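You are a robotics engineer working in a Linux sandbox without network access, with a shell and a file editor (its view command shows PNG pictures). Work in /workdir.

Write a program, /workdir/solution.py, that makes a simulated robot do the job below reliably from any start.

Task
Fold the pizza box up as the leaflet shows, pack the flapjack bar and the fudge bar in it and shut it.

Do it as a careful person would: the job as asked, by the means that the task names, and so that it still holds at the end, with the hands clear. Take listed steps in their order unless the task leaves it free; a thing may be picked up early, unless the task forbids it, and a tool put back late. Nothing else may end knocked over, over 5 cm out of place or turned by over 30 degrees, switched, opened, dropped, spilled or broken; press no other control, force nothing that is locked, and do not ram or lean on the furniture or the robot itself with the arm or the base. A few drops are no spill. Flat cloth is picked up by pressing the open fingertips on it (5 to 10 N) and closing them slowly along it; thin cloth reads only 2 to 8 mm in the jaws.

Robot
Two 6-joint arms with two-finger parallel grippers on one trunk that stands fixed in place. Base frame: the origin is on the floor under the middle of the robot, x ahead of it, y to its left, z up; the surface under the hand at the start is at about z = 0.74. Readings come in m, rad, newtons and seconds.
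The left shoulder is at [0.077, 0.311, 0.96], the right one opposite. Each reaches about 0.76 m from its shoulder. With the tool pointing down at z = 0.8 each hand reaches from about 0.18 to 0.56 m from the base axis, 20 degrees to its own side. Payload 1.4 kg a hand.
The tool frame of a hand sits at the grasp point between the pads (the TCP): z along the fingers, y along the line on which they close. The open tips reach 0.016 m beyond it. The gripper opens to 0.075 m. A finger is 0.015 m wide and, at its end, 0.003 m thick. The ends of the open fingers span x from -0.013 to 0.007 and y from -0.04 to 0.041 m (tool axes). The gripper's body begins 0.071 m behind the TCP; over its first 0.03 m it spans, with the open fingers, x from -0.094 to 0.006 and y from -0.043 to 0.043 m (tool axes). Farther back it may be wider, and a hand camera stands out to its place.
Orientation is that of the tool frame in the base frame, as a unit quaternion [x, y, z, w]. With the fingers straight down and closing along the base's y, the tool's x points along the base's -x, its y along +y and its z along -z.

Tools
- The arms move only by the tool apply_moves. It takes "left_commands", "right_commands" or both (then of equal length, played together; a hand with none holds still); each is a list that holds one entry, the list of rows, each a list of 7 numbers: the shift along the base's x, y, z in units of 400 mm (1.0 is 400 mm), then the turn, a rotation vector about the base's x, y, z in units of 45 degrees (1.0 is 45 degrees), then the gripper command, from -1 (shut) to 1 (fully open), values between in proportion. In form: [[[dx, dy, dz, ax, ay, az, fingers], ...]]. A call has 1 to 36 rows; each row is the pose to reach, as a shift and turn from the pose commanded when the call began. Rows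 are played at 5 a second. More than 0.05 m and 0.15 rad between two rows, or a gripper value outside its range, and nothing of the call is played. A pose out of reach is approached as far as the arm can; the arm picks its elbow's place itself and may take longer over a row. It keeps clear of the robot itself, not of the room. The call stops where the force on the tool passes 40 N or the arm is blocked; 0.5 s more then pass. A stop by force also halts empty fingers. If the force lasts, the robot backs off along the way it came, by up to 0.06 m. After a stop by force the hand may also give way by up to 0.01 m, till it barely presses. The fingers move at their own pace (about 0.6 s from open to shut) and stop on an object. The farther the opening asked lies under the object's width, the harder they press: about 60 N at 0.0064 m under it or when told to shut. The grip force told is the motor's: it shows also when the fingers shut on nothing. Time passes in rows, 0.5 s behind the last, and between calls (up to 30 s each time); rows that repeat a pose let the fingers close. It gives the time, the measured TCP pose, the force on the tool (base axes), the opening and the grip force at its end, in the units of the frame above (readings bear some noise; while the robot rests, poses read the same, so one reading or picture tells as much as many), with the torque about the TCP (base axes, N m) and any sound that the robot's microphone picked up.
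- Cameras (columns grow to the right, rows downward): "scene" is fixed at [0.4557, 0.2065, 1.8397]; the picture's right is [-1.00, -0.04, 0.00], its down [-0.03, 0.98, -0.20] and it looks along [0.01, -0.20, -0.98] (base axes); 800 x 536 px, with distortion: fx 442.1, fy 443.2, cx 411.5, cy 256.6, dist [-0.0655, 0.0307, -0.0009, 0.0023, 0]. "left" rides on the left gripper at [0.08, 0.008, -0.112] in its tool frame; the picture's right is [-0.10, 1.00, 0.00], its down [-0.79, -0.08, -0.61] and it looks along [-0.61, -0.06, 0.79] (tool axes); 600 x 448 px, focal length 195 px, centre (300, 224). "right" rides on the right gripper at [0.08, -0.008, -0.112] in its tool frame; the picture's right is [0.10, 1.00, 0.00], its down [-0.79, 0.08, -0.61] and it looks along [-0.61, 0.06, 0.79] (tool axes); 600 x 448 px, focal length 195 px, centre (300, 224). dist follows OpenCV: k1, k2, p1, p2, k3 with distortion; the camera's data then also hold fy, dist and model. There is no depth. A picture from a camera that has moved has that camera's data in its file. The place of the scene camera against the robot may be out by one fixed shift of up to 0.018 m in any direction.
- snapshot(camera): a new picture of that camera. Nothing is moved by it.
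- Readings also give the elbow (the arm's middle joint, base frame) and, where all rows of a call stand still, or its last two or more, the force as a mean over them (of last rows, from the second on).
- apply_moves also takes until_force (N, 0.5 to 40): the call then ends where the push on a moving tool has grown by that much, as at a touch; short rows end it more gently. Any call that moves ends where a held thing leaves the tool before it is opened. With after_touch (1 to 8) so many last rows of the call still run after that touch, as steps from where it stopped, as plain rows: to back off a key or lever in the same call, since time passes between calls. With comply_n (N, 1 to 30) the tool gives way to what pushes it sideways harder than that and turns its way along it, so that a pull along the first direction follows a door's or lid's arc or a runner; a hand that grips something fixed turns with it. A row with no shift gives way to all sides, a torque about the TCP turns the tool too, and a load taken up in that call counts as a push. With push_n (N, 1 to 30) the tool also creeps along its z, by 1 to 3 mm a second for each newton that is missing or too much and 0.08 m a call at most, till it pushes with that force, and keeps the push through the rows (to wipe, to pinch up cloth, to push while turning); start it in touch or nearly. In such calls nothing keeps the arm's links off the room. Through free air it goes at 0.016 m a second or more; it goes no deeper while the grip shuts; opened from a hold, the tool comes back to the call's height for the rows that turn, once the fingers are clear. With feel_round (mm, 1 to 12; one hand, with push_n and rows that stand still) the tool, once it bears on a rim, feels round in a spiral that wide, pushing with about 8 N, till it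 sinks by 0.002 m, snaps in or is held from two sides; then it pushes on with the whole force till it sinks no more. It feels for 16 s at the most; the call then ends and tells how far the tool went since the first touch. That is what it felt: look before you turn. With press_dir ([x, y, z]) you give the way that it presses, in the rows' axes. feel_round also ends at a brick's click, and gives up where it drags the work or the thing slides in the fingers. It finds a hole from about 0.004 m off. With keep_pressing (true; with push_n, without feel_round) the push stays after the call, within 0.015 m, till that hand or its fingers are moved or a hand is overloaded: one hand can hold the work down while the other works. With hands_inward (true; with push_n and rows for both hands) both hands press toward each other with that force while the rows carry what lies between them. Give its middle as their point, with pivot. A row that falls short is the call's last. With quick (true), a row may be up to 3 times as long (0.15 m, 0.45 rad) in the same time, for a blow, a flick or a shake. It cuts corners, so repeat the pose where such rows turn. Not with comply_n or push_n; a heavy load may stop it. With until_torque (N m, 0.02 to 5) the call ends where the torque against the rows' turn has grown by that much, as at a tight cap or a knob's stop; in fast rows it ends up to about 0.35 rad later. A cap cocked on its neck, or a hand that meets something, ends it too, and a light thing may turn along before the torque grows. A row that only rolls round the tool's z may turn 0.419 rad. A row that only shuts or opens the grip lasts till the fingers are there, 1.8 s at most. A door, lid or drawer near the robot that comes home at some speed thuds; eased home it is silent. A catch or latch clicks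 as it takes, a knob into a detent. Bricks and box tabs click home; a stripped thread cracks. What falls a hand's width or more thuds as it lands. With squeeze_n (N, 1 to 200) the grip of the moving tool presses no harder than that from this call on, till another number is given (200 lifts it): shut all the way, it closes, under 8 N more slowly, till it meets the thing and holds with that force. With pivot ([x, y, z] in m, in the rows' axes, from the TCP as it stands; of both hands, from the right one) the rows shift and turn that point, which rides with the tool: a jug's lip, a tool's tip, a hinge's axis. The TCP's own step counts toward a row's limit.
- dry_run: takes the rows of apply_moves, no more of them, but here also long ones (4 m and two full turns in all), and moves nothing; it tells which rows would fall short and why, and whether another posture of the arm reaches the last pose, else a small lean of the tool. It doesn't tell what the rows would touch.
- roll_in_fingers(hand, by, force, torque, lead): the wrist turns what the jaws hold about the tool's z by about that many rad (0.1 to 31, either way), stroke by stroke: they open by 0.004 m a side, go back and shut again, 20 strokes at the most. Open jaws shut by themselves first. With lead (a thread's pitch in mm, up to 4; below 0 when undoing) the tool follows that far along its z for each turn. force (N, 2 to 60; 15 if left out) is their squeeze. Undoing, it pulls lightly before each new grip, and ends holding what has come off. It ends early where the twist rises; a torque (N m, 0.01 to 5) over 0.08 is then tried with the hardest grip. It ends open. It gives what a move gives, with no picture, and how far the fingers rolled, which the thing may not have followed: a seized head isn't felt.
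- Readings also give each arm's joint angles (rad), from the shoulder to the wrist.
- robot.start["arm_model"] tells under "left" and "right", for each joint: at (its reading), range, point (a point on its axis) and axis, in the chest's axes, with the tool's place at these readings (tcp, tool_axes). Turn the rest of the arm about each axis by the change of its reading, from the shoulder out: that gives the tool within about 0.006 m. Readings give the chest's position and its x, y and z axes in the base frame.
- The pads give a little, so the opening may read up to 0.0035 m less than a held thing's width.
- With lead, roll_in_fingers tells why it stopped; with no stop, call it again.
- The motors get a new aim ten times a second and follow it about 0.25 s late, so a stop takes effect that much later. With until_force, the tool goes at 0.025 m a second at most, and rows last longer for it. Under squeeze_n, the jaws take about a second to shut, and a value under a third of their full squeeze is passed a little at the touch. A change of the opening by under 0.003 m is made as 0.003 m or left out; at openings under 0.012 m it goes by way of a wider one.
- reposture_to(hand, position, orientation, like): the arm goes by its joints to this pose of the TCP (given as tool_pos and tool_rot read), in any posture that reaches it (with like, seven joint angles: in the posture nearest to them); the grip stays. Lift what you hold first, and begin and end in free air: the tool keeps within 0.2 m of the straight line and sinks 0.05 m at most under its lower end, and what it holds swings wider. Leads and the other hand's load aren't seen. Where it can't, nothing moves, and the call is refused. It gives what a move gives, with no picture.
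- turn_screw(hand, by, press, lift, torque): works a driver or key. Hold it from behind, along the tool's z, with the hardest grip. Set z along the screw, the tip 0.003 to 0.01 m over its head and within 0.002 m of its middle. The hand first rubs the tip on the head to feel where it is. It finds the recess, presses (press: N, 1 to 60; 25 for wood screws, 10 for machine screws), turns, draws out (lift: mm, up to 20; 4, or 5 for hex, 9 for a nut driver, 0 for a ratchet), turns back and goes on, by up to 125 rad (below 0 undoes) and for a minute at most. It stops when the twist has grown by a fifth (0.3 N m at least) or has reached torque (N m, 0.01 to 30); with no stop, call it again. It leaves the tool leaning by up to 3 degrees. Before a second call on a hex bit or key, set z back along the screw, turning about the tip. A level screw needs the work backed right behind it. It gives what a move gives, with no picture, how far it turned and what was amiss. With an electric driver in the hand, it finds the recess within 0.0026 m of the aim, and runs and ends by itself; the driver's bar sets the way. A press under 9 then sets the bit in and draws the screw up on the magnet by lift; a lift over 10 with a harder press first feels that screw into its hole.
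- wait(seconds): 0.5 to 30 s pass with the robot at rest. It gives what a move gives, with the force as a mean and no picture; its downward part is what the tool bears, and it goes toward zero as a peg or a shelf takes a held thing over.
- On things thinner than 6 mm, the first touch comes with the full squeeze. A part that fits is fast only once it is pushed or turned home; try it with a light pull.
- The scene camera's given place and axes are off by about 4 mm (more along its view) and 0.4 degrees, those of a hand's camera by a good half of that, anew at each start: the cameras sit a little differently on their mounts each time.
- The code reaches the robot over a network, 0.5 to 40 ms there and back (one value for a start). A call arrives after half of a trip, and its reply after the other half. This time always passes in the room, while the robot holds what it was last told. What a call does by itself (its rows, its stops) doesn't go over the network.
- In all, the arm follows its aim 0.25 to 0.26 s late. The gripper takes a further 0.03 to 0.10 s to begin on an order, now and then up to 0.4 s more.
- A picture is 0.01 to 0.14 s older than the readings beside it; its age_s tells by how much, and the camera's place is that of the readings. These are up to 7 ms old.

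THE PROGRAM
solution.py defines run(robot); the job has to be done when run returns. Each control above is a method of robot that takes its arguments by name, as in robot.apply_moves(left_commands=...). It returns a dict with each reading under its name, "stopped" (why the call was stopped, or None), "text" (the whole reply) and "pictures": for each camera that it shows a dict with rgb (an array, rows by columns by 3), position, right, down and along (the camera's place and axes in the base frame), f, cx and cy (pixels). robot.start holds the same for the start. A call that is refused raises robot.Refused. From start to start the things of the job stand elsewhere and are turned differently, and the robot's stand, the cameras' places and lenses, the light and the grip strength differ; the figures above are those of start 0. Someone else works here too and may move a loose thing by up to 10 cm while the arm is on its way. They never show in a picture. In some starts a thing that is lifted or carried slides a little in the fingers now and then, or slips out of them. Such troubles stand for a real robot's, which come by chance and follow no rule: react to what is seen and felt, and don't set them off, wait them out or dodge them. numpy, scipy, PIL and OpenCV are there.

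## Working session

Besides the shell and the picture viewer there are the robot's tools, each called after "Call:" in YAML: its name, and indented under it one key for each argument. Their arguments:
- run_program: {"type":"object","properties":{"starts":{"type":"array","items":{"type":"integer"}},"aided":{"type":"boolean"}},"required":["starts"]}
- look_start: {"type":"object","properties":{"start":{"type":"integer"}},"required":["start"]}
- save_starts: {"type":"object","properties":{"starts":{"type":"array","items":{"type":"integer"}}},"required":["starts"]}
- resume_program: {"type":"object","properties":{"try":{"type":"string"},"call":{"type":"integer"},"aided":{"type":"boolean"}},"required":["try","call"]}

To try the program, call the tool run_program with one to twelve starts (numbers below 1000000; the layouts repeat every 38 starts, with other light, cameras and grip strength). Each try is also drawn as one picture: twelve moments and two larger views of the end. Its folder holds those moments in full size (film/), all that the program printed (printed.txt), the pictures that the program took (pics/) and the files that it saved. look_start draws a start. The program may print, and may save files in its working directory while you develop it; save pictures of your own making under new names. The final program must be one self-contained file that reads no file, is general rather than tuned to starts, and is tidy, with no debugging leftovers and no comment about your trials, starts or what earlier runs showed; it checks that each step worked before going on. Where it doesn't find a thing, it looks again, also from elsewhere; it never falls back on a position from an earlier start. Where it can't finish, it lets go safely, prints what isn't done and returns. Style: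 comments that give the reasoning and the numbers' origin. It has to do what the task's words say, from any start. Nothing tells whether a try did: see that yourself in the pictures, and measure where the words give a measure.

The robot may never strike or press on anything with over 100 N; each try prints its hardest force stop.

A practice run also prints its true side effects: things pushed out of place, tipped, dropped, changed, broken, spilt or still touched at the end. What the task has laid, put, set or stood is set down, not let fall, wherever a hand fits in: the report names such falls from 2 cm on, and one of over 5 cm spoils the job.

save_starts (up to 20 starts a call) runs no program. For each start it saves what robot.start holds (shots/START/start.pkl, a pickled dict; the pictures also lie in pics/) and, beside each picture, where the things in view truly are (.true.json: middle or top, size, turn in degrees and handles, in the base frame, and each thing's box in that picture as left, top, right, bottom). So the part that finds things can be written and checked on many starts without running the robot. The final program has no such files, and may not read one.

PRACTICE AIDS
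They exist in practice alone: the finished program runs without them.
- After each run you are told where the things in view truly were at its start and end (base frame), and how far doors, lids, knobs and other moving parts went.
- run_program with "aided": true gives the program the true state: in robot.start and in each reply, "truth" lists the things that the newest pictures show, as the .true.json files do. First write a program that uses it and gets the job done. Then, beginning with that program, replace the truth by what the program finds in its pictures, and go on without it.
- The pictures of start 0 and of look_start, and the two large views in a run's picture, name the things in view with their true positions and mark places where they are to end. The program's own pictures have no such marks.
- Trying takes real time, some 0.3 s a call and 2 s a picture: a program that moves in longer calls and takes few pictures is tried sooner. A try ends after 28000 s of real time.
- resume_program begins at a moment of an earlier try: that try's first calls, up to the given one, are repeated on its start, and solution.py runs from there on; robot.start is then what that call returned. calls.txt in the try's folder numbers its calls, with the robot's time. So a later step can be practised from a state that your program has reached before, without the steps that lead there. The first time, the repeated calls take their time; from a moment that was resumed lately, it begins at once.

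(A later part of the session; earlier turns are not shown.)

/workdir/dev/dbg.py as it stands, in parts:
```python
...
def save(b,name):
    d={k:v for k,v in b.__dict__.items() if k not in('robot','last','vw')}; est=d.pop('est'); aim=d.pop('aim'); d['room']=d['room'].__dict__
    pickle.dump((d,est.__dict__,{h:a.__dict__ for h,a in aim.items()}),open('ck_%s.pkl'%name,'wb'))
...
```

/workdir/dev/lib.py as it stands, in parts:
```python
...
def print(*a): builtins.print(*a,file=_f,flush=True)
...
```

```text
truly, at the start (base frame, m): pizza box middle [0.352, -0.19, 0.741], turned 118.0 degrees; flapjack bar middle [0.534, 0.136, 0.748], turned -25.0 degrees; pizza box inside top [0.35, -0.19, 0.743], turned 118.0 degrees; fudge bar middle [0.595, -0.025, 0.748], turned 1.0 degrees; pizza box back wall middle [0.247, -0.244, 0.741], turned to -0.0 degrees (shut 90.0, open 0.0); pizza box left side middle [0.404, -0.29, 0.741], turned to 0.0 degrees (shut 90.0, open 0.0); pizza box right side middle [0.299, -0.089, 0.741], turned to 0.0 degrees (shut 90.0, open 0.0); pizza box front wall middle [0.457, -0.135, 0.741], turned to -0.0 degrees (shut 90.0, open 0.0); pizza box left back ear middle [0.3, -0.344, 0.741], turned to 0.0 degrees (shut 90.0, open 0.0); pizza box right back ear middle [0.195, -0.144, 0.741], turned to 0.0 degrees (shut 90.0, open 0.0); pizza box wall top middle [0.483, -0.121, 0.741], turned to -0.0 degrees (shut 90.0, open 0.0); pizza box left front ear middle [0.508, -0.235, 0.741], turned to -0.0 degrees (shut 90.0, open 0.0); pizza box right front ear middle [0.404, -0.035, 0.741], turned to -0.0 degrees (shut 90.0, open 0.0); pizza box inner wall middle [0.509, -0.107, 0.741], turned to -0.0 degrees (shut 90.0, open 0.0); pizza box lid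 middle [0.147, -0.297, 0.741], turned to 0.0 degrees (shut 90.0, open 0.0); pizza box left lid wing middle [0.191, -0.389, 0.741], turned to 0.0 degrees (shut 90.0, open 0.0)
truly, at the end (base frame, m): pizza box middle [0.426, 0.02, 0.741], turned -180.0 degrees; flapjack bar middle [0.421, -0.015, 0.751], turned -1.0 degrees; pizza box inside top [0.426, 0.018, 0.743], turned -180.0 degrees; fudge bar middle [0.427, 0.052, 0.751], turned -2.0 degrees; pizza box wall top middle [0.425, 0.108, 0.795], turned to 81.8 degrees (shut 90.0, open 0.0); pizza box front wall middle [0.425, 0.112, 0.768], turned to 89.5 degrees (shut 90.0, open 0.0); pizza box inner wall middle [0.425, 0.104, 0.769], turned to 97.3 degrees (shut 90.0, open 0.0); pizza box lid flap middle [0.425, 0.1, 0.766], turned to 86.7 degrees (shut 90.0, open 0.0); leaflet middle [0.619, -0.365, 0.873], turned -129.0 degrees; pizza box right back ear middle [0.369, -0.068, 0.768], turned to 91.2 degrees (shut 90.0, open 0.0); pizza box back wall middle [0.426, -0.072, 0.768], turned to 88.9 degrees (shut 90.0, open 0.0); pizza box right side middle [0.339, 0.019, 0.768], turned to 89.6 degrees (shut 90.0, open 0.0); pizza box right lid wing middle [0.343, 0.016, 0.77], turned to 88.7 degrees (shut 90.0, open 0.0); pizza box lid middle [0.426, 0.014, 0.791], turned to 93.3 degrees (shut 90.0, open 0.0)
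truly, parts that move: pizza box back wall turns from 90 (shut) to 0 (open) degrees: -0 at the start, -1 to 90.5 on the way, 88.9 at the end; pizza box left side turns from 90 (shut) to 0 (open) degrees: 0 at the start, 0 to 142.2 on the way, 89.6 at the end; pizza box right side turns from 90 (shut) to 0 (open) degrees: 0 at the start, 0 to 137.8 on the way, 89.6 at the end; pizza box front wall turns from 90 (shut) to 0 (open) degrees: -0 at the start, -0.1 to 92.6 on the way, 89.5 at the end; pizza box left back ear turns from 90 (shut) to 0 (open) degrees: 0 at the start, -16.2 to 162.7 on the way, 91.2 at the end; pizza box right back ear turns from 90 (shut) to 0 (open) degrees: 0 at the start, -6.4 to 162.9 on the way, 91.2 at the end; pizza box wall top turns from 90 (shut) to 0 (open) degrees: -0 at the start, -0 to 83.1 on the way, 81.8 at the end; pizza box left front ear turns from 90 (shut) to 0 (open) degrees: -0 at the start, -16.3 to 145.6 on the way, 89.6 at the end
The box is folded, packed and shut.

start 138: the program ran to its end; ended at 1279 s after 531 calls; force stops 0; side effects: none; picture: runs/114_start138/film.png
truly, at the start (base frame, m): pizza box middle [0.28, -0.162, 0.741], turned 105.0 degrees; flapjack bar middle [0.496, 0.137, 0.748], turned 18.0 degrees; pizza box inside top [0.278, -0.162, 0.743], turned 105.0 degrees; fudge bar middle [0.64, -0.006, 0.748], turned -104.0 degrees; pizza box front wall middle [0.395, -0.132, 0.741], turned to -0.0 degrees (shut 90.0, open 0.0); pizza box left side middle [0.309, -0.271, 0.741], turned to -0.0 degrees (shut 90.0, open 0.0); pizza box right side middle [0.252, -0.052, 0.741], turned to 0.0 degrees (shut 90.0, open 0.0); pizza box back wall middle [0.166, -0.192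, 0.741], turned to -0.0 degrees (shut 90.0, open 0.0); pizza box wall top middle [0.423, -0.124, 0.741], turned to -0.0 degrees (shut 90.0, open 0.0); pizza box left front ear middle [0.422, -0.241, 0.741], turned to -0.0 degrees (shut 90.0, open 0.0); pizza box right front ear middle [0.365, -0.023, 0.741], turned to -0.0 degrees (shut 90.0, open 0.0); pizza box inner wall middle [0.452, -0.117, 0.741], turned to -0.0 degrees (shut 90.0, open 0.0); pizza box left back ear middle [0.195, -0.301, 0.741], turned to 0.0 degrees (shut 90.0, open 0.0); pizza box right back ear middle [0.138, -0.082, 0.741], turned to 0.0 degrees (shut 90.0, open 0.0)
truly, at the end (base frame, m): pizza box middle [0.442, 0.016, 0.741], turned 179.0 degrees; flapjack bar middle [0.443, 0.044, 0.751], turned -4.0 degrees; pizza box inside top [0.442, 0.015, 0.743], turned 179.0 degrees; fudge bar middle [0.445, -0.022, 0.751], turned 180.0 degrees; pizza box wall top middle [0.444, 0.105, 0.795], turned to 83.0 degrees (shut 90.0, open 0.0); pizza box front wall middle [0.444, 0.108, 0.768], turned to 89.5 degrees (shut 90.0, open 0.0); pizza box right back ear middle [0.384, -0.07, 0.768], turned to 92.0 degrees (shut 90.0, open 0.0); pizza box inner wall middle [0.444, 0.101, 0.769], turned to 96.2 degrees (shut 90.0, open 0.0); pizza box lid flap middle [0.444, 0.097, 0.772], turned to 87.4 degrees (shut 90.0, open 0.0); pizza box back wall middle [0.441, -0.076, 0.768], turned to 87.9 degrees (shut 90.0, open 0.0); leaflet middle [0.672, -0.375, 0.873], turned -134.0 degrees; pizza box right side middle [0.356, 0.018, 0.768], turned to 89.6 degrees (shut 90.0, open 0.0); pizza box right lid wing middle [0.36, 0.014, 0.773], turned to 90.2 degrees (shut 90.0, open 0.0)
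truly, parts that move: pizza box front wall turns from 90 (shut) to 0 (open) degrees: -0 at the start, -0.5 to 91.7 on the way, 89.5 at the end; pizza box left side turns from 90 (shut) to 0 (open) degrees: -0 at the start, -0 to 141.1 on the way, 89.6 at the end; pizza box right side turns from 90 (shut) to 0 (open) degrees: 0 at the start, 0 to 141.5 on the way, 89.6 at the end; pizza box back wall turns from 90 (shut) to 0 (open) degrees: -0 at the start, -0.9 to 90.6 on the way, 87.9 at the end; pizza box wall top turns from 90 (shut) to 0 (open) degrees: -0 at the start, -0 to 84.4 on the way, 83 at the end; pizza box left front ear turns from 90 (shut) to 0 (open) degrees: -0 at the start, -10.3 to 143.8 on the way, 89.6 at the end; pizza box right front ear turns from 90 (shut) to 0 (open) degrees: -0 at the start, -11.1 to 146.7 on the way, 89.6 at the end; pizza box inner wall turns from 90 (shut) to 0 (open) degrees: -0 at the start, -0 to 123.9 on the way, 96.2 at the end
The box is folded, packed and shut.

start 139: the program ran to its end; ended at 1326 s after 552 calls; force stops 0; side effects: none; picture: runs/114_start139/film.png
truly, at the start (base frame, m): pizza box middle [0.379, -0.199, 0.741], turned 129.0 degrees; flapjack bar middle [0.485, 0.147, 0.748], turned 31.0 degrees; pizza box inside top [0.377, -0.2, 0.743], turned 129.0 degrees; fudge bar middle [0.565, 0.117, 0.748], turned -134.0 degrees; pizza box right side middle [0.307, -0.111, 0.741], turned to 0.0 degrees (shut 90.0, open 0.0); pizza box right back ear middle [0.216, -0.186, 0.741], turned to 0.0 degrees (shut 90.0, open 0.0); pizza box back wall middle [0.287, -0.274, 0.741], turned to -0.0 degrees (shut 90.0, open 0.0); pizza box right front ear middle [0.398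, -0.037, 0.741], turned to -0.0 degrees (shut 90.0, open 0.0); pizza box front wall middle [0.47, -0.124, 0.741], turned to -0.0 degrees (shut 90.0, open 0.0); pizza box right lid wing middle [0.132, -0.268, 0.741], turned to 0.0 degrees (shut 90.0, open 0.0); pizza box lid middle [0.2, -0.345, 0.741], turned to 0.0 degrees (shut 90.0, open 0.0); pizza box left side middle [0.45, -0.287, 0.741], turned to 0.0 degrees (shut 90.0, open 0.0); pizza box left back ear middle [0.359, -0.361, 0.741], turned to 0.0 degrees (shut 90.0, open 0.0); pizza box wall top middle [0.493, -0.105, 0.741], turned to -0.0 degrees (shut 90.0, open 0.0); pizza box inner wall middle [0.516, -0.087, 0.741], turned to -0.0 degrees (shut 90.0, open 0.0); pizza box left front ear middle [0.541, -0.212, 0.741], turned to -0.0 degrees (shut 90.0, open 0.0)
truly, at the end (base frame, m): pizza box middle [0.44, -0.02, 0.741], turned -179.0 degrees; flapjack bar middle [0.443, -0.057, 0.751], turned 3.0 degrees; fudge bar middle [0.441, 0.013, 0.751], turned -180.0 degrees; pizza box right back ear middle [0.384, -0.11, 0.768], turned to 89.9 degrees (shut 90.0, open 0.0); pizza box back wall middle [0.442, -0.113, 0.768], turned to 87.8 degrees (shut 90.0, open 0.0); pizza box wall top middle [0.438, 0.068, 0.795], turned to 79.6 degrees (shut 90.0, open 0.0); leaflet middle [0.637, -0.396, 0.873], turned -135.0 degrees; pizza box front wall middle [0.438, 0.072, 0.768], turned to 89.6 degrees (shut 90.0, open 0.0); pizza box inner wall middle [0.438, 0.065, 0.77], turned to 99.5 degrees (shut 90.0, open 0.0); pizza box lid flap middle [0.438, 0.06, 0.766], turned to 85.4 degrees (shut 90.0, open 0.0); pizza box right lid wing middle [0.358, -0.026, 0.77], turned to 89.6 degrees (shut 90.0, open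 0.0); pizza box right side middle [0.353, -0.022, 0.768], turned to 89.6 degrees (shut 90.0, open 0.0); pizza box lid middle [0.44, -0.027, 0.791], turned to 94.4 degrees (shut 90.0, open 0.0)
truly, parts that move: pizza box right side turns from 90 (shut) to 0 (open) degrees: 0 at the start, 0 to 137.7 on the way, 89.6 at the end; pizza box right back ear turns from 90 (shut) to 0 (open) degrees: 0 at the start, -6.2 to 162.4 on the way, 89.9 at the end; pizza box back wall turns from 90 (shut) to 0 (open) degrees: -0 at the start, -1.6 to 90.5 on the way, 87.8 at the end; pizza box right front ear turns from 90 (shut) to 0 (open) degrees: -0 at the start, -6.3 to 147.7 on the way, 89.6 at the end; pizza box front wall turns from 90 (shut) to 0 (open) degrees: -0 at the start, -0 to 91.9 on the way, 89.6 at the end; pizza box right lid wing turns from 90 (shut) to 0 (open) degrees: 0 at the start, 0 to 152.6 on the way, 89.6 at the end; pizza box lid turns from 90 (shut) to 0 (open) degrees: 0 at the start, -5.3 to 94.4 on the way, 94.4 at the end; pizza box left side turns from 90 (shut) to 0 (open) degrees: 0 at the start, 0 to 141.4 on the way, 89.6 at the end
The box is folded, packed and shut.
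```

```bash
cd /workdir && python3 - <<'E'
from PIL import Image,ImageDraw
import glob
S=[164,130,131,132,133,134,135,136,137,138,139,129]
W,H=400,268
im=Image.new('RGB',(W*4,H*3))
for i,s in enumerate(S):
    f=sorted(glob.glob(f'runs/114_start{s}/film/*'))
    p=sorted(glob.glob(f'runs/114_start{s}/pics/*right.png')+glob.glob(f'runs/114_start{s}/pics/*left.png'))
    a=Image.open(f'runs/114_start{s}/film.png').convert('RGB').crop((20,600,620,1000)).resize((W,H))
    ImageDraw.Draw(a).text((4,4),str(s),fill=(255,255,255)); im.paste(a,((i%4)*W,(i//4)*H))
im.save('view/end114.jpg',quality=88)
print(f,len(p))
E
ls runs/114_start129/pics | grep png | tail -70 | tr '\n' ' '
```

```text
['runs/114_start129/film/00_0s.png', 'runs/114_start129/film/01_55s.png', 'runs/114_start129/film/02_108s.png', 'runs/114_start129/film/03_189s.png', 'runs/114_start129/film/04_310s.png', 'runs/114_start129/film/05_509s.png', 'runs/114_start129/film/06_699s.png', 'runs/114_start129/film/07_907s.png', 'runs/114_start129/film/08_1123s.png', 'runs/114_start129/film/09_1384s.png', 'runs/114_start129/film/10_1708s.png', 'runs/114_start129/film/11_2101s.png'] 162
469_left.png 473_right.png 481_right.png 485_left.png 489_right.png 498_right.png 502_left.png 506_right.png 514_right.png 518_left.png 522_right.png 531_right.png 535_right.png 540_right.png 543_left.png 547_right.png 559_right.png 563_left.png 571_left.png 575_left.png 577_left.png 586_left.png 590_left.png 592_left.png 598_right.png 608_left.png 629_right.png 631_right.png 634_left.png 639_right.png 650_left.png 670_right.png 672_right.png 676_left.png 681_left.png 683_left.png 687_right.png 697_left.png 718_right.png 721_right.png 723_right.png 726_left.png 730_right.png 741_left.png 760_right.png 762_right.png 765_left.png 770_left.png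 772_left.png 779_right.png 789_left.png 809_right.png 812_right.png 816_left.png 820_right.png 830_left.png 850_right.png 853_right.png 857_left.png 862_left.png 864_left.png 868_right.png 878_left.png 897_right.png 900_right.png 903_left.png 907_right.png 917_left.png 936_right.png 939_right.png 
```

View /workdir/view/end114.jpg

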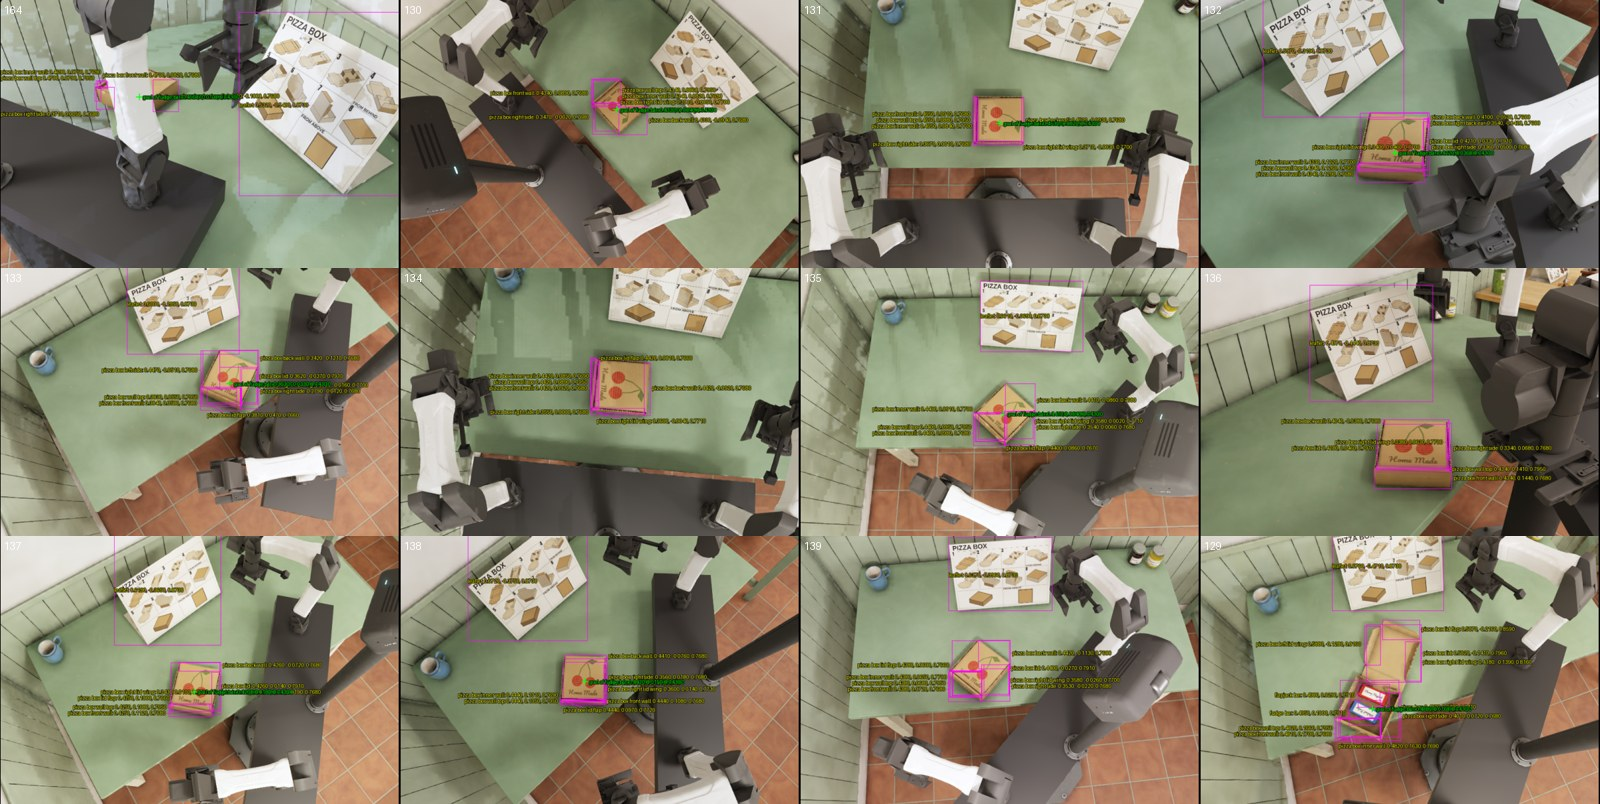

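View /workdir/runs/114_start129/film.png

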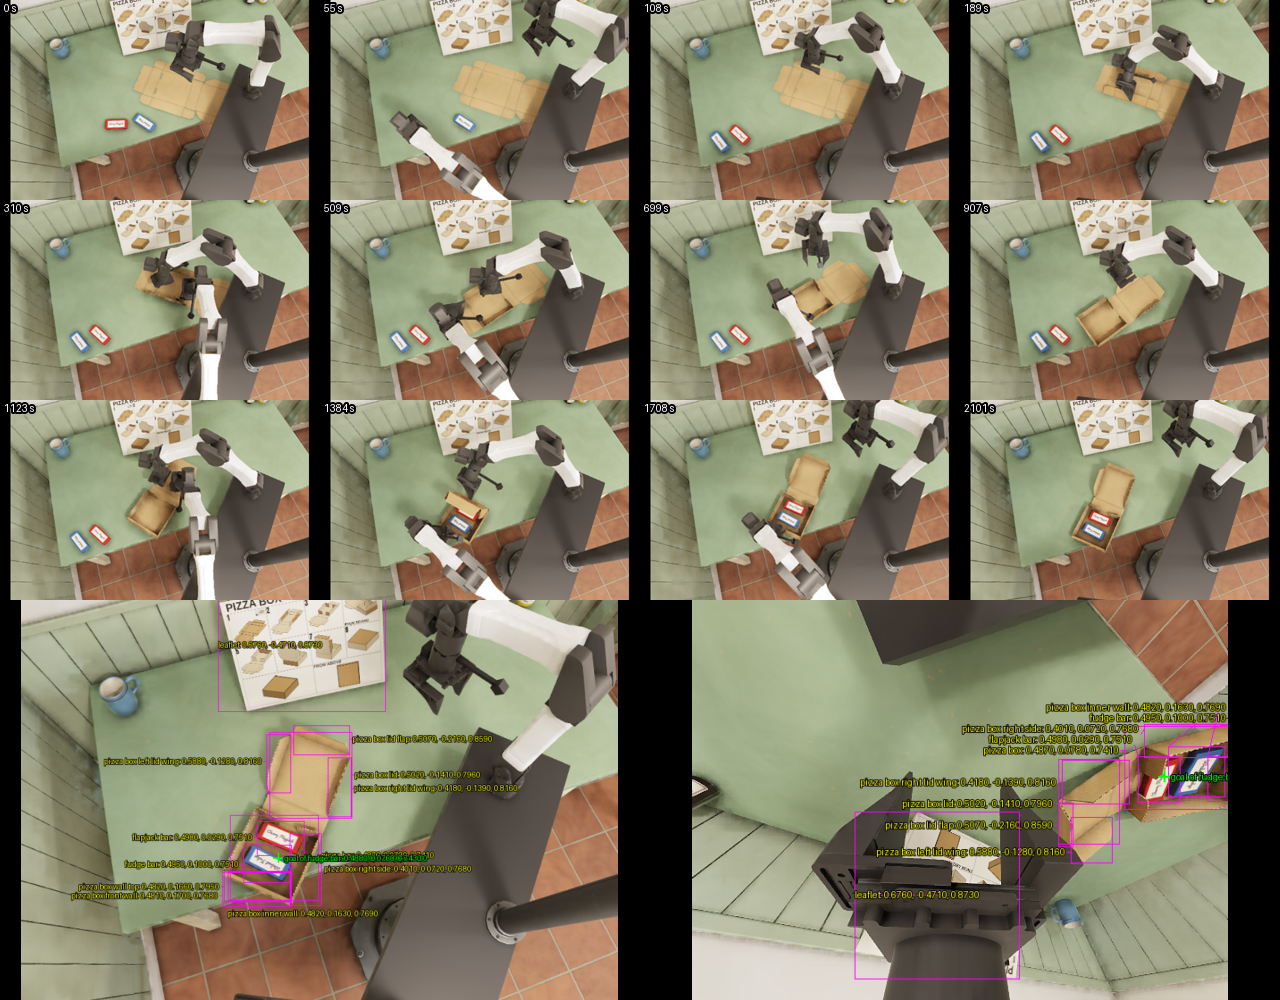

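```bash
cd /workdir && p=runs/114_start129/pics; python3 dev/tile.py view/a.jpg 4 0.62 $p/540_right.png $p/547_right.png $p/592_left.png $p/598_right.png $p/608_left.png $p/629_right.png $p/631_right.png $p/634_left.png $p/639_right.png $p/650_left.png $p/670_right.png $p/672_right.png; sed -n '/^def plan_shut/,$p' src/h_lid.py | head -120
```

```text
def plan_shut(b,st,draws=100): return with_swing(b,st,best_pair(b,st,[plan_swing(b,st,h,draws) for h in HANDS],draws),min(lid_angle(st),90),170)
TUCK_RISE=26
def tuck_pose(J,rise,flap,gap=0,push=0):
    """Shut fingers reach 15 mm below the flap's edge, while the lid stands `rise` degrees above level, but stay above the rim. The finger's flank is nearly upright, so its push doesn't draw the lid down."""
    edge=[-183.2,53]+arc(173,rise)+arc(45,rise-flap); up=max(edge[1]-15,np.interp(rise,[11,20],[60,66]))
    return J.pose(0,(edge[0]+4-0.18*max(edge[1]-up,0)+gap,up),-23,0,(-push,0))
def plan_tuck(b,st,h,other,draws=150):
    stages=((TUCK_RISE,st.ang['flap']),(TUCK_RISE,110),(11,101)); cards=[Card(with_angles(st,{**raised(180-e),'flap':a})) for e,a in stages]
    def score(sign,along,pitch):
        J=Jaws(st,'front',h,sign,along,pitch)
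        keys=[(tuck_pose(J,*stages[0],gap=25),cards[0],())]+[(tuck_pose(J,*a),c,('flap','lid','top','inner','front')) for a,c in zip(stages,cards)]
        return rate(b,h,keys,other)-0.15*abs(along)-0.05*abs(pitch)
    return search(score,[1,-1],(-25,25),(-45,45),draws=draws)
AJAR=({'back':(35,75),'lid':(25,70),'flap':(35,75)},{'back':(84,92),'lid':(65,86),'flap':(20,100)},{'back':(5,50),'lid':(-5,20),'flap':(35,75)},{'back':(10,40),'lid':(20,55),'flap':(35,75)})
LID=('back','lid','flap')
SPRUNG=(55,48,55)
LID_STATES=((89,92,88),(88,80,95),(88,70,60),(80,58,55),SPRUNG,(27,40,55),(27,7,55))
def expect_lid(b,angles,sd):
    for n,a in zip(LID,angles): b.est.expect(n,a,sd)
def shut_lid(b,plan):
    """Swing the lid over with one hand, turn its flap down with the other, and press it home."""
    _,(*how,lean),hold=plan; h=how[0]; g=OTHER[h]; take_hold(b,h,hold)
    st=b.est.box(); b.travel(h,lid_pose(Jaws(st,'back',*how),lid_fold(st),min(lid_angle(st),140)-6,lean,gap=overhang(st)).but(Z*65))
    st=observe(b,h); K=Jaws(st,'back',*how); now=min(lid_angle(st),140)-6; fold=lid_fold(st)
    def pose(a,**k): return lid_pose(K,fold,a,lean,**k)
    b.outcomes=b.doubts=AJAR; b.checked=False
    shift=follow(b,h,[pose(now,gap=overhang(st))],step=14); shift=follow(b,h,[pose(now)],shift*0.7,step=10); rep(b,h,'under')
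    for a in(40,70,110,130-fold/6,180-TUCK_RISE):
        if a>150: b.holding.pop(g); pt=b.aim[g].but(f=(0,0,0)); b.go(g,pt,pt.but(st.R@[15,0,10]),pt.but(st.R@[60,0,40]),step=20)
        if a>now: shift=follow(b,h,[pose(t,push=1) for t in np.linspace(now,a,int((a-now)/5)+2)[1:]],shift*0.7,step=14 if a<150 else 7,most=10); now=a; rep(b,h,str(a))
    expect_lid(b,(89,91-lid_rise(b,h),55),2)
    b.doubts=(); b.est.loosen(place=4,yaw=1.5,creases=1.5)
    try: tuck_flap(b,g,lambda a,push:pose(a,push=push).but(shift))
    finally:
        b.go(h,*(lid_pose(K,0,a,lean) for a in np.linspace(min(179-lid_rise(b,h),178),100,9)[1:]),step=14); b.go(h,lid_pose(K,0,100,lean,gap=30).but(Z*100))
        expect_lid(b,SPRUNG,8); b.doubts=AJAR
    expect_lid(b,LID_STATES[0],1); b.outcomes=()
def lid_rise(b,h):
    """How far the lid stands above level, by the fingertips that lie on it."""
    st=b.est.box(); u,_,z=(b.here(h).point(TIP)-st.c)@st.R; return azimuth([u+91.6,z-56])+3
def tuck_flap(b,g,lid):
    """While the other hand keeps the lid ajar, carry the flap's edge in over the front wall; then the lid goes down until the wall has the flap, and is pressed home."""
    h=OTHER[g]; st=b.est.box(); value,how=plan_tuck(b,st,g,b.bulk(h,b.aim[h],lid(170,0))); log('tuck',fmt((value,how)))
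    b.travel(g,tuck_pose(Jaws(st,'front',g,*how),TUCK_RISE,st.ang['flap'],gap=30))
    st=observe(b,g,steady=False); J=Jaws(st,'front',g,*how); rise=180-lid_angle(st); now=st.ang['flap']
    pt=tuck_pose(J,rise,now,gap=7); shift=settle(b,g,pt,follow(b,g,[pt],step=12)); rep(b,g,'on')
    def pose(t): return tuck_pose(J,rise,now+(0.7*rise+98-now)*t,gap=-2*t,push=0.5+2*t)
    for t in(0.5,1):
        shift=follow(b,g,[pose(k) for k in np.linspace(t-0.5,t,4)],shift*0.8,step=5,most=10); rep(b,g,str(t))
    shift=settle(b,g,pose(1),shift,most=12); rep(b,g,'set'); steps=np.linspace(rise,11,7)[1:]; entered=False
    if b.err@J.out>-8:
        b.play({g:[tuck_pose(J,e,0.7*e+98,gap=-2,push=3).but(shift) for e in steps],h:[lid(180-e,2+k) for k,e in enumerate(steps)]},again=1); rep(b,g,'in'); rep(b,h,'in')
        for push in(8,13,18,23):
            b.go(h,*[lid(173,push)]*3,step=3,again=1); rep(b,h,'deeper%d %.0f'%(push,lid_rise(b,h))); entered=lid_rise(b,h)<13+push//16
            if entered: break
    b.go(g,tuck_pose(J,11,101,gap=6).but(Z*(3 if entered else 12)),tuck_pose(J,11,101,gap=65).but(Z*(50 if entered else 12)),step=10,again=1)
    if not entered: b.go(g,b.aim[g].but(J.out*15+Z*40)); raise Stuck('the flap does not go in')
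    pt=lid(180,9); b.go(h,pt,pt,pt,step=3,again=1); rep(b,h,'home'); b.wait(min(6*b.tries['shut the lid'],30))
def cover(vw,evidence,corners):
    """The sum of the evidence within the outline that these panels have in the picture."""
    mask=np.zeros(evidence.shape,np.uint8)
    for P in corners: cv2.fillConvexPoly(mask,np.round(np.clip(vw.px(P),-3000,3000)*8).astype(np.int32),1,shift=3)
    return cv2.mean(evidence,mask)[0]*cv2.countNonZero(mask)
def lid_state(st,views):
    """The state of the lid whose outline takes in most card and least table. A shut box shows few clear edges, and its shaded walls count for neither."""
    pixels=np.indices(views[0].card.shape)[::-1].reshape(2,-1).T.astype(float); found=[]
    evidence=[(vw.card-0.45)*(1-vw.grey)*(vw.room.on_table(vw.ground(pixels))>0).reshape(vw.card.shape) for vw in views]
    for angles in LID_STATES:
        F=frames({**st.ang,**dict(zip(LID,angles))}); corners=[F[n][1]+P@F[n][0][:,:2].T for n,P in zip(NAMES,POLY) if 'ear' not in n]
        def score(*shift):
            s=placed(st,place_of(st)+shift); return sum(cover(vw,e,[s.c+P@s.R.T for P in corners]) for vw,e in zip(views,evidence))
        found.append((*search(score,(-25,25),(-25,25),(-7,7),draws=120),angles))
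    log('lid',[(I(f[0]),I(f[1])) for f in found]); _,shift,angles=max(found); return place_of(st)+shift,angles
def check_lid(b):
    """Card creeps back for some seconds, so the lid is left alone for a quarter of a minute. Seen at a slant from the side and from behind, a lid that has risen hides some table. Until that is known, the arms keep out of the lid's whole sweep."""
    st=b.est.box(); views=[]; b.room.keep_out=[block(st.c-10*st.R[:,0],azimuth(st.R[:,0]),[115,88,205])]
    try:
        for h in HANDS: make_way(b,h)
        b.wait(15)
        for u,v in((0,220),(-230,0)):
            eye=st.c+st.R@[u,v,210]; h='left' if eye[1]>100 else 'right'; make_way(b,OTHER[h])
            go_to_view(b,h,st.c+st.R@[20,0,50],near=eye); views.append(b.look(h)); record(b,views[-1],None); log(I((views[-1].p-st.c)@st.R))
        make_way(b,h)
    finally: b.room.keep_out=[]
    place,angles=lid_state(st,views); b.est.locate(place,5)
    if abs(way(place_of(st),place)[:2]).max()>22: b.outcomes=(dict(zip(LID,((a-4,a+4) for a in LID_STATES[0]))),*AJAR); raise Lost('the box has moved')
    expect_lid(b,angles,1); b.checked=angles==LID_STATES[0]
    if not b.checked: b.outcomes=({n:(a-9,a+9) for n,a in zip(LID,angles)},)
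```

View /workdir/view/a.jpg

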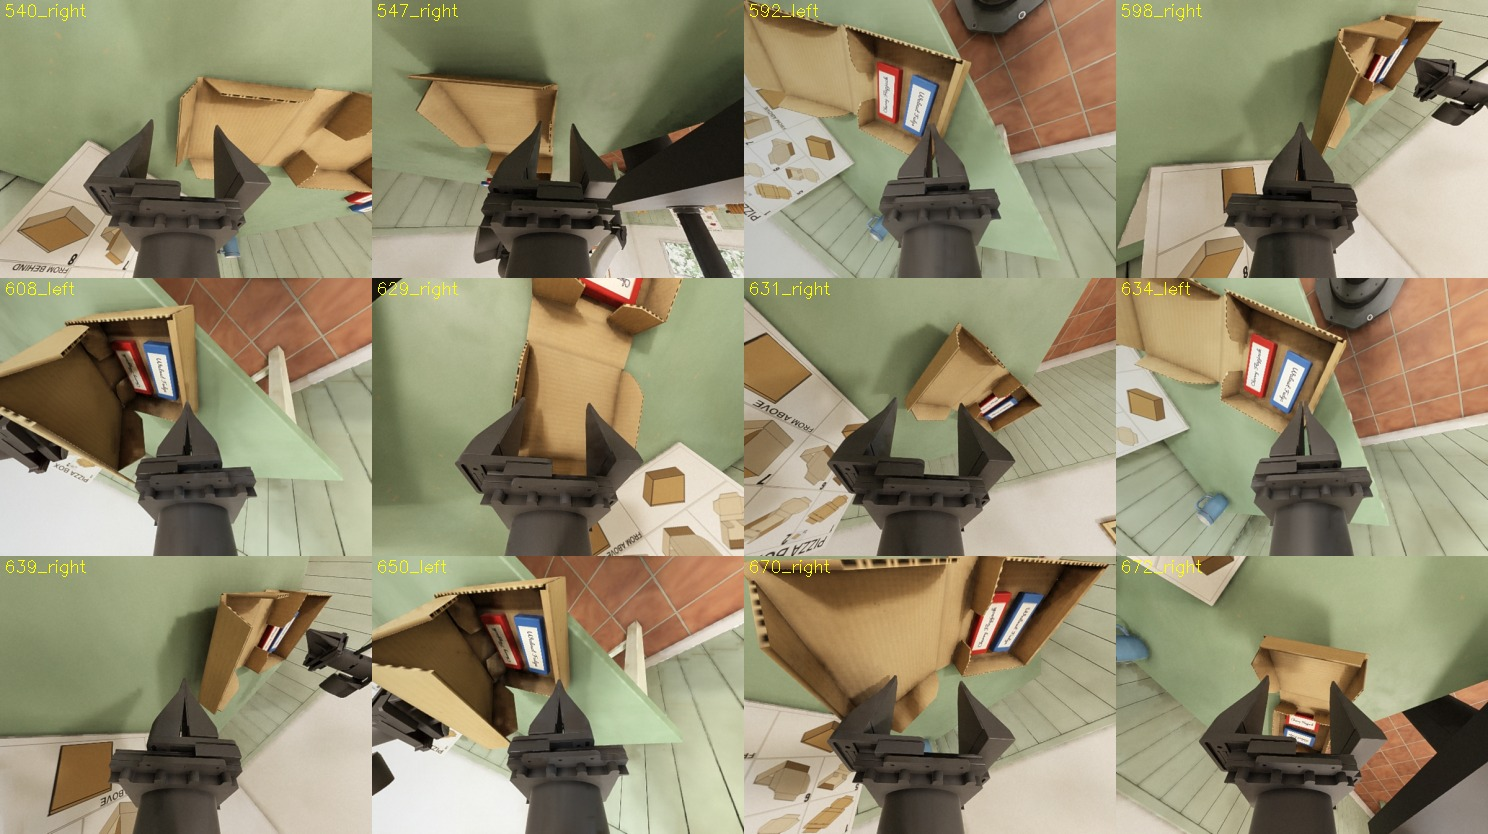

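```bash
cd /workdir && sed -n '1,/^def plan_shut/p' src/h_lid.py; sed -n '/^def hold_pose/,/^def plan_scoop/p' src/f_fold.py | head -70; sed -n '/def expect/,/def moved/p;/def recheck/,$p' src/d_est.py | head -50
```

```text
# ---------------------------------------------------------------- the back wall and the lid
def raised(total,fold=0): return {'back':min(total-fold,90),'lid':max(total-90,fold)}
FLOOR=((-35,40),(-55,55),0)
def lay_pose(st,h,total,reach,v,*lean,press=0):
    """Shut fingertips on the inside of the lid, `reach` from the back crease."""
    out,up=arc(reach,total); return hold_pose(st,h,-91.6-out,v,0,*lean,up=up,press=press)
def plan_lay(b,st,draws=100):
    now=lid_angle(st); cards=[Card(st),Card(with_angles(st,raised(0)))]
    def keys(*how): return [(lay_pose(st,how[0],a,*how[1:]),c,touch) for a,c,touch in((now+15,cards[0],()),(now,cards[0],('lid',)),(0,cards[1],('lid',)))]
    def plan(h):
        score,how=search(lambda *x:rate(b,h,keys(h,*x))-0.05*np.hypot(*x[2:4]),(90,190),(-50,50),(-20,40),(-30,30),(-100,100),draws=draws)
        return score,[h]+how,keys(h,*how),FLOOR
    return best_pair(b,st,[plan(h) for h in HANDS],draws)
def lay_lid(b,plan):
    """Lay the lid back on the table, which has to bear it while its wings and its flap are creased."""
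    _,(h,*how),hold=plan; take_hold(b,h,hold)
    st=b.est.box(); b.travel(h,lay_pose(st,h,lid_angle(st)+15,*how)); st=observe(b,h); now=lid_angle(st); pt=lay_pose(st,h,0,*how,press=6)
    b.outcomes=({'back':(-2,10),'lid':(-6,4)},{'back':(8,now+5),'lid':(-8,8)})
    b.go(h,*(lay_pose(st,h,a,*how) for a in np.linspace(now+10,0,8)),pt,pt,step=12,again=1); rep(b,h,'laid'); b.wait(4*b.tries['lay the lid back'])
    b.go(h,*(lay_pose(st,h,a,*how) for a in(0,10,20,now+15)),step=12,again=1); review(b,h)
def wing_pose(st,total,goal,name,h,sign,reach,first,last,w=24,out=0,pull=0):
    """The jaws astride a standing wing. They close along the back crease, so the wing may pivot between the pads as the lid rises."""
    F,t=with_angles(st,{**raised(total),name:90}).frames()[name]; p=t+F@[-144.6-reach-pull,np.sign(PANELS[name][1][1])*(82+26),0]
    y=st.R[:,1]*sign; R=rot(st.R[:,1],first+(last-first)*total/goal)@np.array([cross(y,-Z),y,-Z]).T
    return Pt(p-R[:,2]*out,R,w,(-3,0,4),-F[:,0]*pull/3)
def flap_pose(st,total,goal,name,h,sign,along,pitch,pivot,first,last,w=24,out=0,pull=0):
    """The jaws astride the raised edge of the lid's flap, 20 mm deep. On the way in, the outer fingertip passes under that edge, close to the table."""
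    lean=first+(last-first)*total/goal; J=Jaws(st,'back',h,sign,along,pitch+pivot*total/goal)
    if out: return J.pose(1,arc(226,total)+[np.interp(out,[10,25],[34,50]),np.interp(out,[25,50],[3.5,43])],lean,w*1.2)
    return J.pose(0,arc(226+pull,total)+arc(25,90+lean),lean,w*1.2,arc(pull/2,total))
# The part that is gripped, the hand's pose, how far the lid is raised and how far it is let back, and the ranges of the pose's arguments.
Lift=namedtuple('Lift','parts pose goal rest ranges')
BY_FLAP=Lift(['flap'],flap_pose,93,0,((-40,40),(-45,45),(-35,35),(-45,-20),(-15,20)))
BY_WING=Lift(['wing+','wing-'],wing_pose,80,0.55,((100,138),(-35,15),(-15,45)))
def with_swing(b,st,plan,low,high):
    """The plan, worth no more than the room that the lid itself has between these angles. Lying flat it fits under the chest's beam, but as it rises it would catch there.
    The card bears a brush, so the step is still tried where there is no better place."""
    P=np.concatenate([rim_points(with_angles(st,raised(a))) for a in np.arange(low,high,12)]); chest,leaflet=elbow_room(b,P,place_of(st))[:2]
    return (min(plan[0],max(min(chest,leaflet+17),-13)),*plan[1:])
def plan_raise(b,st,lift,draws=100):
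    stages=np.array([0,0.5,1,lift.rest])*lift.goal; cards=[Card(with_angles(st,raised(a))) for a in stages]
    def keys(name,*how):
        def pose(k,**kw): return lift.pose(st,stages[k],lift.goal,name,*how,**kw)
        return [(pose(0,w=36,out=50),cards[0],()),(pose(0,w=36,out=25),cards[0],(name,'flap')),*((pose(k,w=10),cards[k],(name,'flap')) for k in range(3)),(pose(3,w=30,out=50),cards[3],())]
    def plan(h):
        def score(name,sign,*x): return rate(b,h,keys(name,h,sign,*x))-(0.2*x[2]+0.03*x[1] if lift is BY_WING else np.abs(np.subtract(x,[0,0,0,-45,6]))@[0.03,0.08,0.06,0.15,0.1])
        value,(name,*how)=search(score,lift.parts,[1,-1],*lift.ranges,draws=2*draws)
        return value,[h,name]+how,keys(name,h,*how),FLOOR
    return with_swing(b,st,best_pair(b,st,[plan(h) for h in HANDS],draws),8,lift.goal)
def plan_handle(b,st,draws=100):
    """A pinch that lifts the flap's edge, at a place where the lid can then be raised by it."""
    worth,how=plan_pinch(b,st,'flap',draws)
    return min(worth,plan_raise(b,with_angles(st,{'flap':22}),BY_FLAP,draws)[0]) if worth>-15 else worth,how
def raise_lid(b,plan,lift):
    """Fold the back wall up: lift the lid, pulling a little so that its own crease stays straight, keep it up, and let it back."""
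    _,(h,name,*how),hold=plan; take_hold(b,h,hold)
    def pose(a,**k): return lift.pose(st,a,lift.goal,name,h,*how,**k)
    st=b.est.box(); b.travel(h,pose(0,w=36,out=50)); st=observe(b,h)
    if lift is BY_WING: b.outcomes=({'back':(5,45),'lid':(-5,5)},{'back':(-2,8),name:(40,100)})
    else: b.outcomes=({'back':(-2,8),'lid':(-5,5),name:(12,45)},{'back':(8,45),'lid':(-5,15),name:(12,45)})
    shift=follow(b,h,[pose(0,w=36,out=25)],step=14); rep(b,h,'down'); shift=follow(b,h,[pose(0,w=32,out=10),pose(0,w=30)],shift*0.8,step=8); rep(b,h,'in'); shut=pose(0,w=0).but(shift*0.5)
    b.go(h,shut,shut,shut,shut,step=3,squeeze_n=8); rep(b,h,'grasp'); last=0
    for a in np.linspace(0,lift.goal,5)[1:]:
        if b.width(h)<1.2: break
        shift=follow(b,h,[pose(t,w=0,pull=4) for t in np.linspace(last,a,6)[1:]],shift*0.7,step=14,most=14); last=a; rep(b,h,'%.0f'%a)
    else: b.back_folded|=lift is BY_FLAP and b.width(h)>1.2; b.wait(5 if lift.rest else 1)
    rest=last*lift.rest; b.go(h,*(pose(a,w=0,pull=2) for a in np.linspace(last,rest,10)[1:]),step=16,again=1,carry_on=True); rep(b,h,'back')
    b.go(h,pose(rest,w=26),pose(rest,w=30,out=25),pose(rest,w=30,out=50),step=14,squeeze_n=200,again=1,carry_on=True)
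    review(b,h)
def lid_fold(st):
    """The angle of the lid's own crease if an earlier go has creased it, else 0."""
    return st.ang['lid']*(st.ang['lid']>20)
def lid_pose(J,fold,total,lean,gap=0,push=0):
    """Shut fingers behind the lid: under its front edge at first, then sliding down to its middle.
    Once the lid's crease has been folded it gives before the back wall rises, so the fingers push next to it until the wall is upright."""
    face=max(total,104+lean); inset=np.interp(total,*(([70,100,min(90+fold,146),156],[42,155,155,93]) if fold else ([10,40,70,115],[32,40,42,93])))
    tip=arc(53,raised(total,fold)['back'])+arc(173,total)-arc(inset,face)+arc(1.3+3*np.cos(np.radians(face-90-lean)),face-90)
    return J.pose(0,(tip[0]+gap,max(tip[1],5)),lean,0,arc(push,total+90))
def overhang(st):
    """How far outside the lid the fingers must come down: beyond the flap, and beyond a back wall that leans out."""
    back,total=np.radians([st.ang['back'],min(lid_angle(st),90)])
    return 38+45*max(np.cos(np.radians(lid_angle(st)+st.ang['flap'])),0)+53*max(np.cos(back)-np.cos(total),0)
def lid_angle(st): return st.ang['back']+st.ang['lid']
def lid_height(st): return (arc(53,st.ang['back'])+arc(173,lid_angle(st)))[1]
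def plan_swing(b,st,h,draws=100):
    now,fold=min(lid_angle(st),140),lid_fold(st); stages=[a for a in(70,110,130) if a>now-6]; cards=[Card(st)]+[Card(with_angles(st,raised(a,fold))) for a in stages]
    def keys(sign,along,pitch,lean):
        J=Jaws(st,'back',h,sign,along,pitch); first=lid_pose(J,fold,now-6,lean,gap=overhang(st))
        return [(first.but(Z*65),cards[0],()),(first,cards[0],())]+[(lid_pose(J,fold,a,lean),c,NAMES) for a,c in zip(stages,cards[1:])]
    score,how=search(lambda *x:rate(b,h,keys(*x))-0.1*abs(x[1])-0.03*abs(x[2])-0.3*abs(x[3]+40),[1,-1],(-30,30),(-45,45),(-48,-32),draws=2*draws)
    value=min(score,plan_tuck(b,st,OTHER[h],b.bulk(h,lid_pose(Jaws(st,'back',h,*how[:3]),fold,165,how[3])),draws//2)[0]) if score>-15 else score
    return value,[h]+how,keys(*how),RIM
def plan_shut(b,st,draws=100): return with_swing(b,st,best_pair(b,st,[plan_swing(b,st,h,draws) for h in HANDS],draws),min(lid_angle(st),90),170)
def hold_pose(st,h,u,v,z,tilt,side,roll,up=0,press=0):
    """Shut fingertips on the card, or a little apart on the front wall's rim, which then lies between them."""
    p=st.c+st.R@[u,v,THICK]; R=leaning(h,p,tilt,side,roll)
    return Pt(p+Z*(z+up),R,3*(z>0),TIP-X*10*ramp(R[2,0],-0.1,0.1),-Z*press)
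def plan_hold(b,st,h,patch,cards,other,draws=100,press=18):
    """The best way for a hand to press somewhere on the patch (range of u, range of v, height). A hold that it has already is kept if it will do."""
    *spans,z=patch; touch=('front','top','inner','fear+','fear-','flap') if z else ('base','back','lid','front')
    def score(u,v,*lean):
        pt=hold_pose(st,h,u,v,z,*lean,press=press); m=rate(b,h,[(pt,cards[0],touch)],other); tilt=np.hypot(*lean[:2])
        if m>-15: m=min(m,rate(b,h,[(pt,c,touch) for c in cards[1:]]+[(pt.but(Z*(35 if z else 65),f=(0,0,0)),cards[0],())],other if z else None))
        return m-0.05*tilt-0.25*max(tilt-24,0)-0.01*abs(lean[2])-0.02*abs(v-np.mean(spans[1]))+min(b.room.on_table(pt.point())-20,0)
    now=b.holding.get(h)
    if now and now[2]==z and all(lo<=x<=hi for x,(lo,hi) in zip(now,spans)) and score(*now[:2],*now[3:])>4: return score(*now[:2],*now[3:]),now
    value,(u,v,*lean)=search(score,*spans,(-30,40),(-30,30),(-100,100),draws=2*draws)
    return value,[u,v,z,*lean]
def best_pair(b,st,options,draws):
    """The best way to share the work: (score, working hand's arguments, holding hand's). Each option is a plan for the working hand: its score, its arguments, its key poses from where the work begins, and the patch to be held."""
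    best=(-np.inf,None,None)
    for value,how,keys,patch in sorted(options,key=lambda f:-f[0]-2*(OTHER[f[1][0]] in b.holding)):
        if value<-15 and best[1] is None: best=(value,how,None)
        if value<max(best[0],-15) or best[0]>10: continue
        h=how[0]; q0,q1=(inverse(h,p.tcp,p.R) for p in(rest_pose(h),keys[0][0]))
        other=np.r_[b.bulk(h,*(k[0] for k in keys)),obstacle(*(arm_balls(h,q0+(q1-q0)*t,OPEN) for t in(0.4,0.7)))]
        held=plan_hold(b,st,OTHER[h],patch,list(dict.fromkeys(k[1] for k in keys)),other,draws)
        best=max(best,(min(value,held[0]+3),how,held[1]),key=lambda f:f[0])
    return best
def let_go(b,h):
    if h not in b.holding: return
    g=OTHER[h]; pt=b.aim[h].but(f=(0,0,0)); up=pt.but(Z*65)
    if apart(b.balls(h,up),b.bulk(g))<20: b.travel(g,rest_pose(g))
    del b.holding[h]; b.go(h,pt,up,step=20)
def come_clear(b):
    """End all pushing. A hand that is above the work leaves first; else both are lifted off it together, so that neither gets in the other's way, and then drawn apart."""
    for h in[OTHER[g] for g in b.holding if OTHER[g] not in b.holding]:
        with suppress(Stuck):
            if b.here(h).point(TIP)[2]>TABLE+70 and not b.aim[h].f.any(): make_way(b,h)
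    b.holding={}; eased={}
    for h in HANDS: pt=b.here(h); eased[h]=pt.but(w=max(pt.w,20))
    lift=max(TABLE+85-min(pt.point(TIP)[2] for pt in eased.values()),0); near=apart(b.balls('left'),b.bulk('right'))<60
    raised={h:pt.but(Z*lift) for h,pt in eased.items() if near or lift>10 and pt.point(TIP)[2]<TABLE+75}
    parted={h:pt.but(unit((shoulder(h)-pt.tcp)*[1,1,0])*55) for h,pt in raised.items() if near}
    for poses in({h:eased[h] for h in raised},raised,parted):
        with suppress(Stuck):
            if poses: b.play({h:b.path(h,[pt],step=14) for h,pt in poses.items()},squeeze_n=200,again=1,carry_on=True)
def make_way(b,h):
    let_go(b,h)
    if not b.at_rest(h): b.travel(h,rest_pose(h))
def take_hold(b,h,how):
    """Have the other hand hold the box for this one. 18 N on the card gives 10 N of friction, twice what a fold takes."""
    g=OTHER[h]; let_go(b,h)
    if b.holding.get(g)==how and b.aim[g].f.any(): return
    make_way(b,h); let_go(b,g); rim=how[2]>0; b.travel(g,hold_pose(b.est.box(),g,*how,up=35 if rim else 65)); st=observe(b,g)
    over=hold_pose(st,g,*how,up=7); shift=follow(b,g,[over],step=14,most=10)
    if rim: shift=settle(b,g,over,shift,most=10)
    pt=hold_pose(st,g,*how,press=14 if rim else 18).but(shift*[1,1,0]); b.holding[g]=how; b.go(g,pt,pt,pt,again=1); rep(b,g,'hold')
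def follow(b,h,pts,shift=None,step=9,most=25,**kw):
    """Go through the poses, aiming off by `shift`; return the shift that also makes up for the error now left."""
    shift=np.zeros(3) if shift is None else shift
    b.go(h,*(p.but(shift,grip=p.grip) for p in pts),step=step,again=1,carry_on=True,**kw); err=pts[-1].point()-b.here(h).point(pts[-1].at); b.err=err; b.err_t=b.last['time_s']
    shift=shift+0.9*err; return shift*min(1,most/np.linalg.norm(shift))
def settle(b,h,pt,shift,times=2,**kw):
    for _ in range(times):
        if np.linalg.norm(b.err)>2.5: shift=follow(b,h,[pt,pt],shift,**kw)
    return shift
# ---------------------------------------------------------------- folding a flap with two hands
def scoop_pose(J,L,angle,start,lean,gap=0,force=(0,0),w=34):
    """The outer pad behind a flap that stood at `start`: the flap's edge bears on the pad until the flap is the steeper of the two, then the fingertip bears on the flap. `force` is (toward the crease, round it)."""
    face=max(angle,90+lean); overlap=np.interp(angle,[35,80],[min(L*np.sin(np.radians(start))+THICK/2,14),14])
    tip=arc(L,angle)-arc(overlap,face)+arc(THICK/2*np.cos(np.radians(face-angle))+3*ramp(angle,95,150),face-90)
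    return J.pose(1,tip+[gap,0],lean,w,arc(-force[0],angle)+arc(force[1],angle+90))
    def expect(s,name,deg,sd): s.put(6+HINGES.index(name),np.radians(deg),np.radians(sd))
    def fix(s,angles):
        for name,deg in angles.items(): s.expect(name,deg,0.7); s.free[HINGES.index(name)]=False
    def moved(s,h,amount):
    def recheck(s,vw,flaps):
        """A flap may have been bent by accident. If most of its edges are missing where they are believed to be, all its angles are tried.
        Another one is taken if it finds most of the edges, and wins by the worth of 30 mm of edge."""
        vw.p,vw.R=s.camera(vw.name,vw.pic,vw.tool,s.x); found,missed=edge_votes(vw,s.x)
        for name in flaps:
            k=NAMES.index(name); i=6+HINGES.index(name)
            if s.free[i-6] and (missed[k]>max(2.5,0.7*found[k]) or s.doubt(name)>7):
                angles=np.arange(-1.2*(name in EARS),2.4,0.045); tried=try_angles(vw,s.x,i,angles); scores=tried.sum(2)@[1,-1]; best=scores.argmax(); near=abs(angles-np.clip(s.x[i],*angles[[0,-1]]))<0.15
                if scores[best]>scores[near].max()+6 and tried[best,0,k]>2*tried[best,1,k]: log('   recheck',name,'%.0f -> %.0f'%tuple(np.degrees([s.x[i],angles[best]]))); s.put(i,angles[best],0.07)
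```

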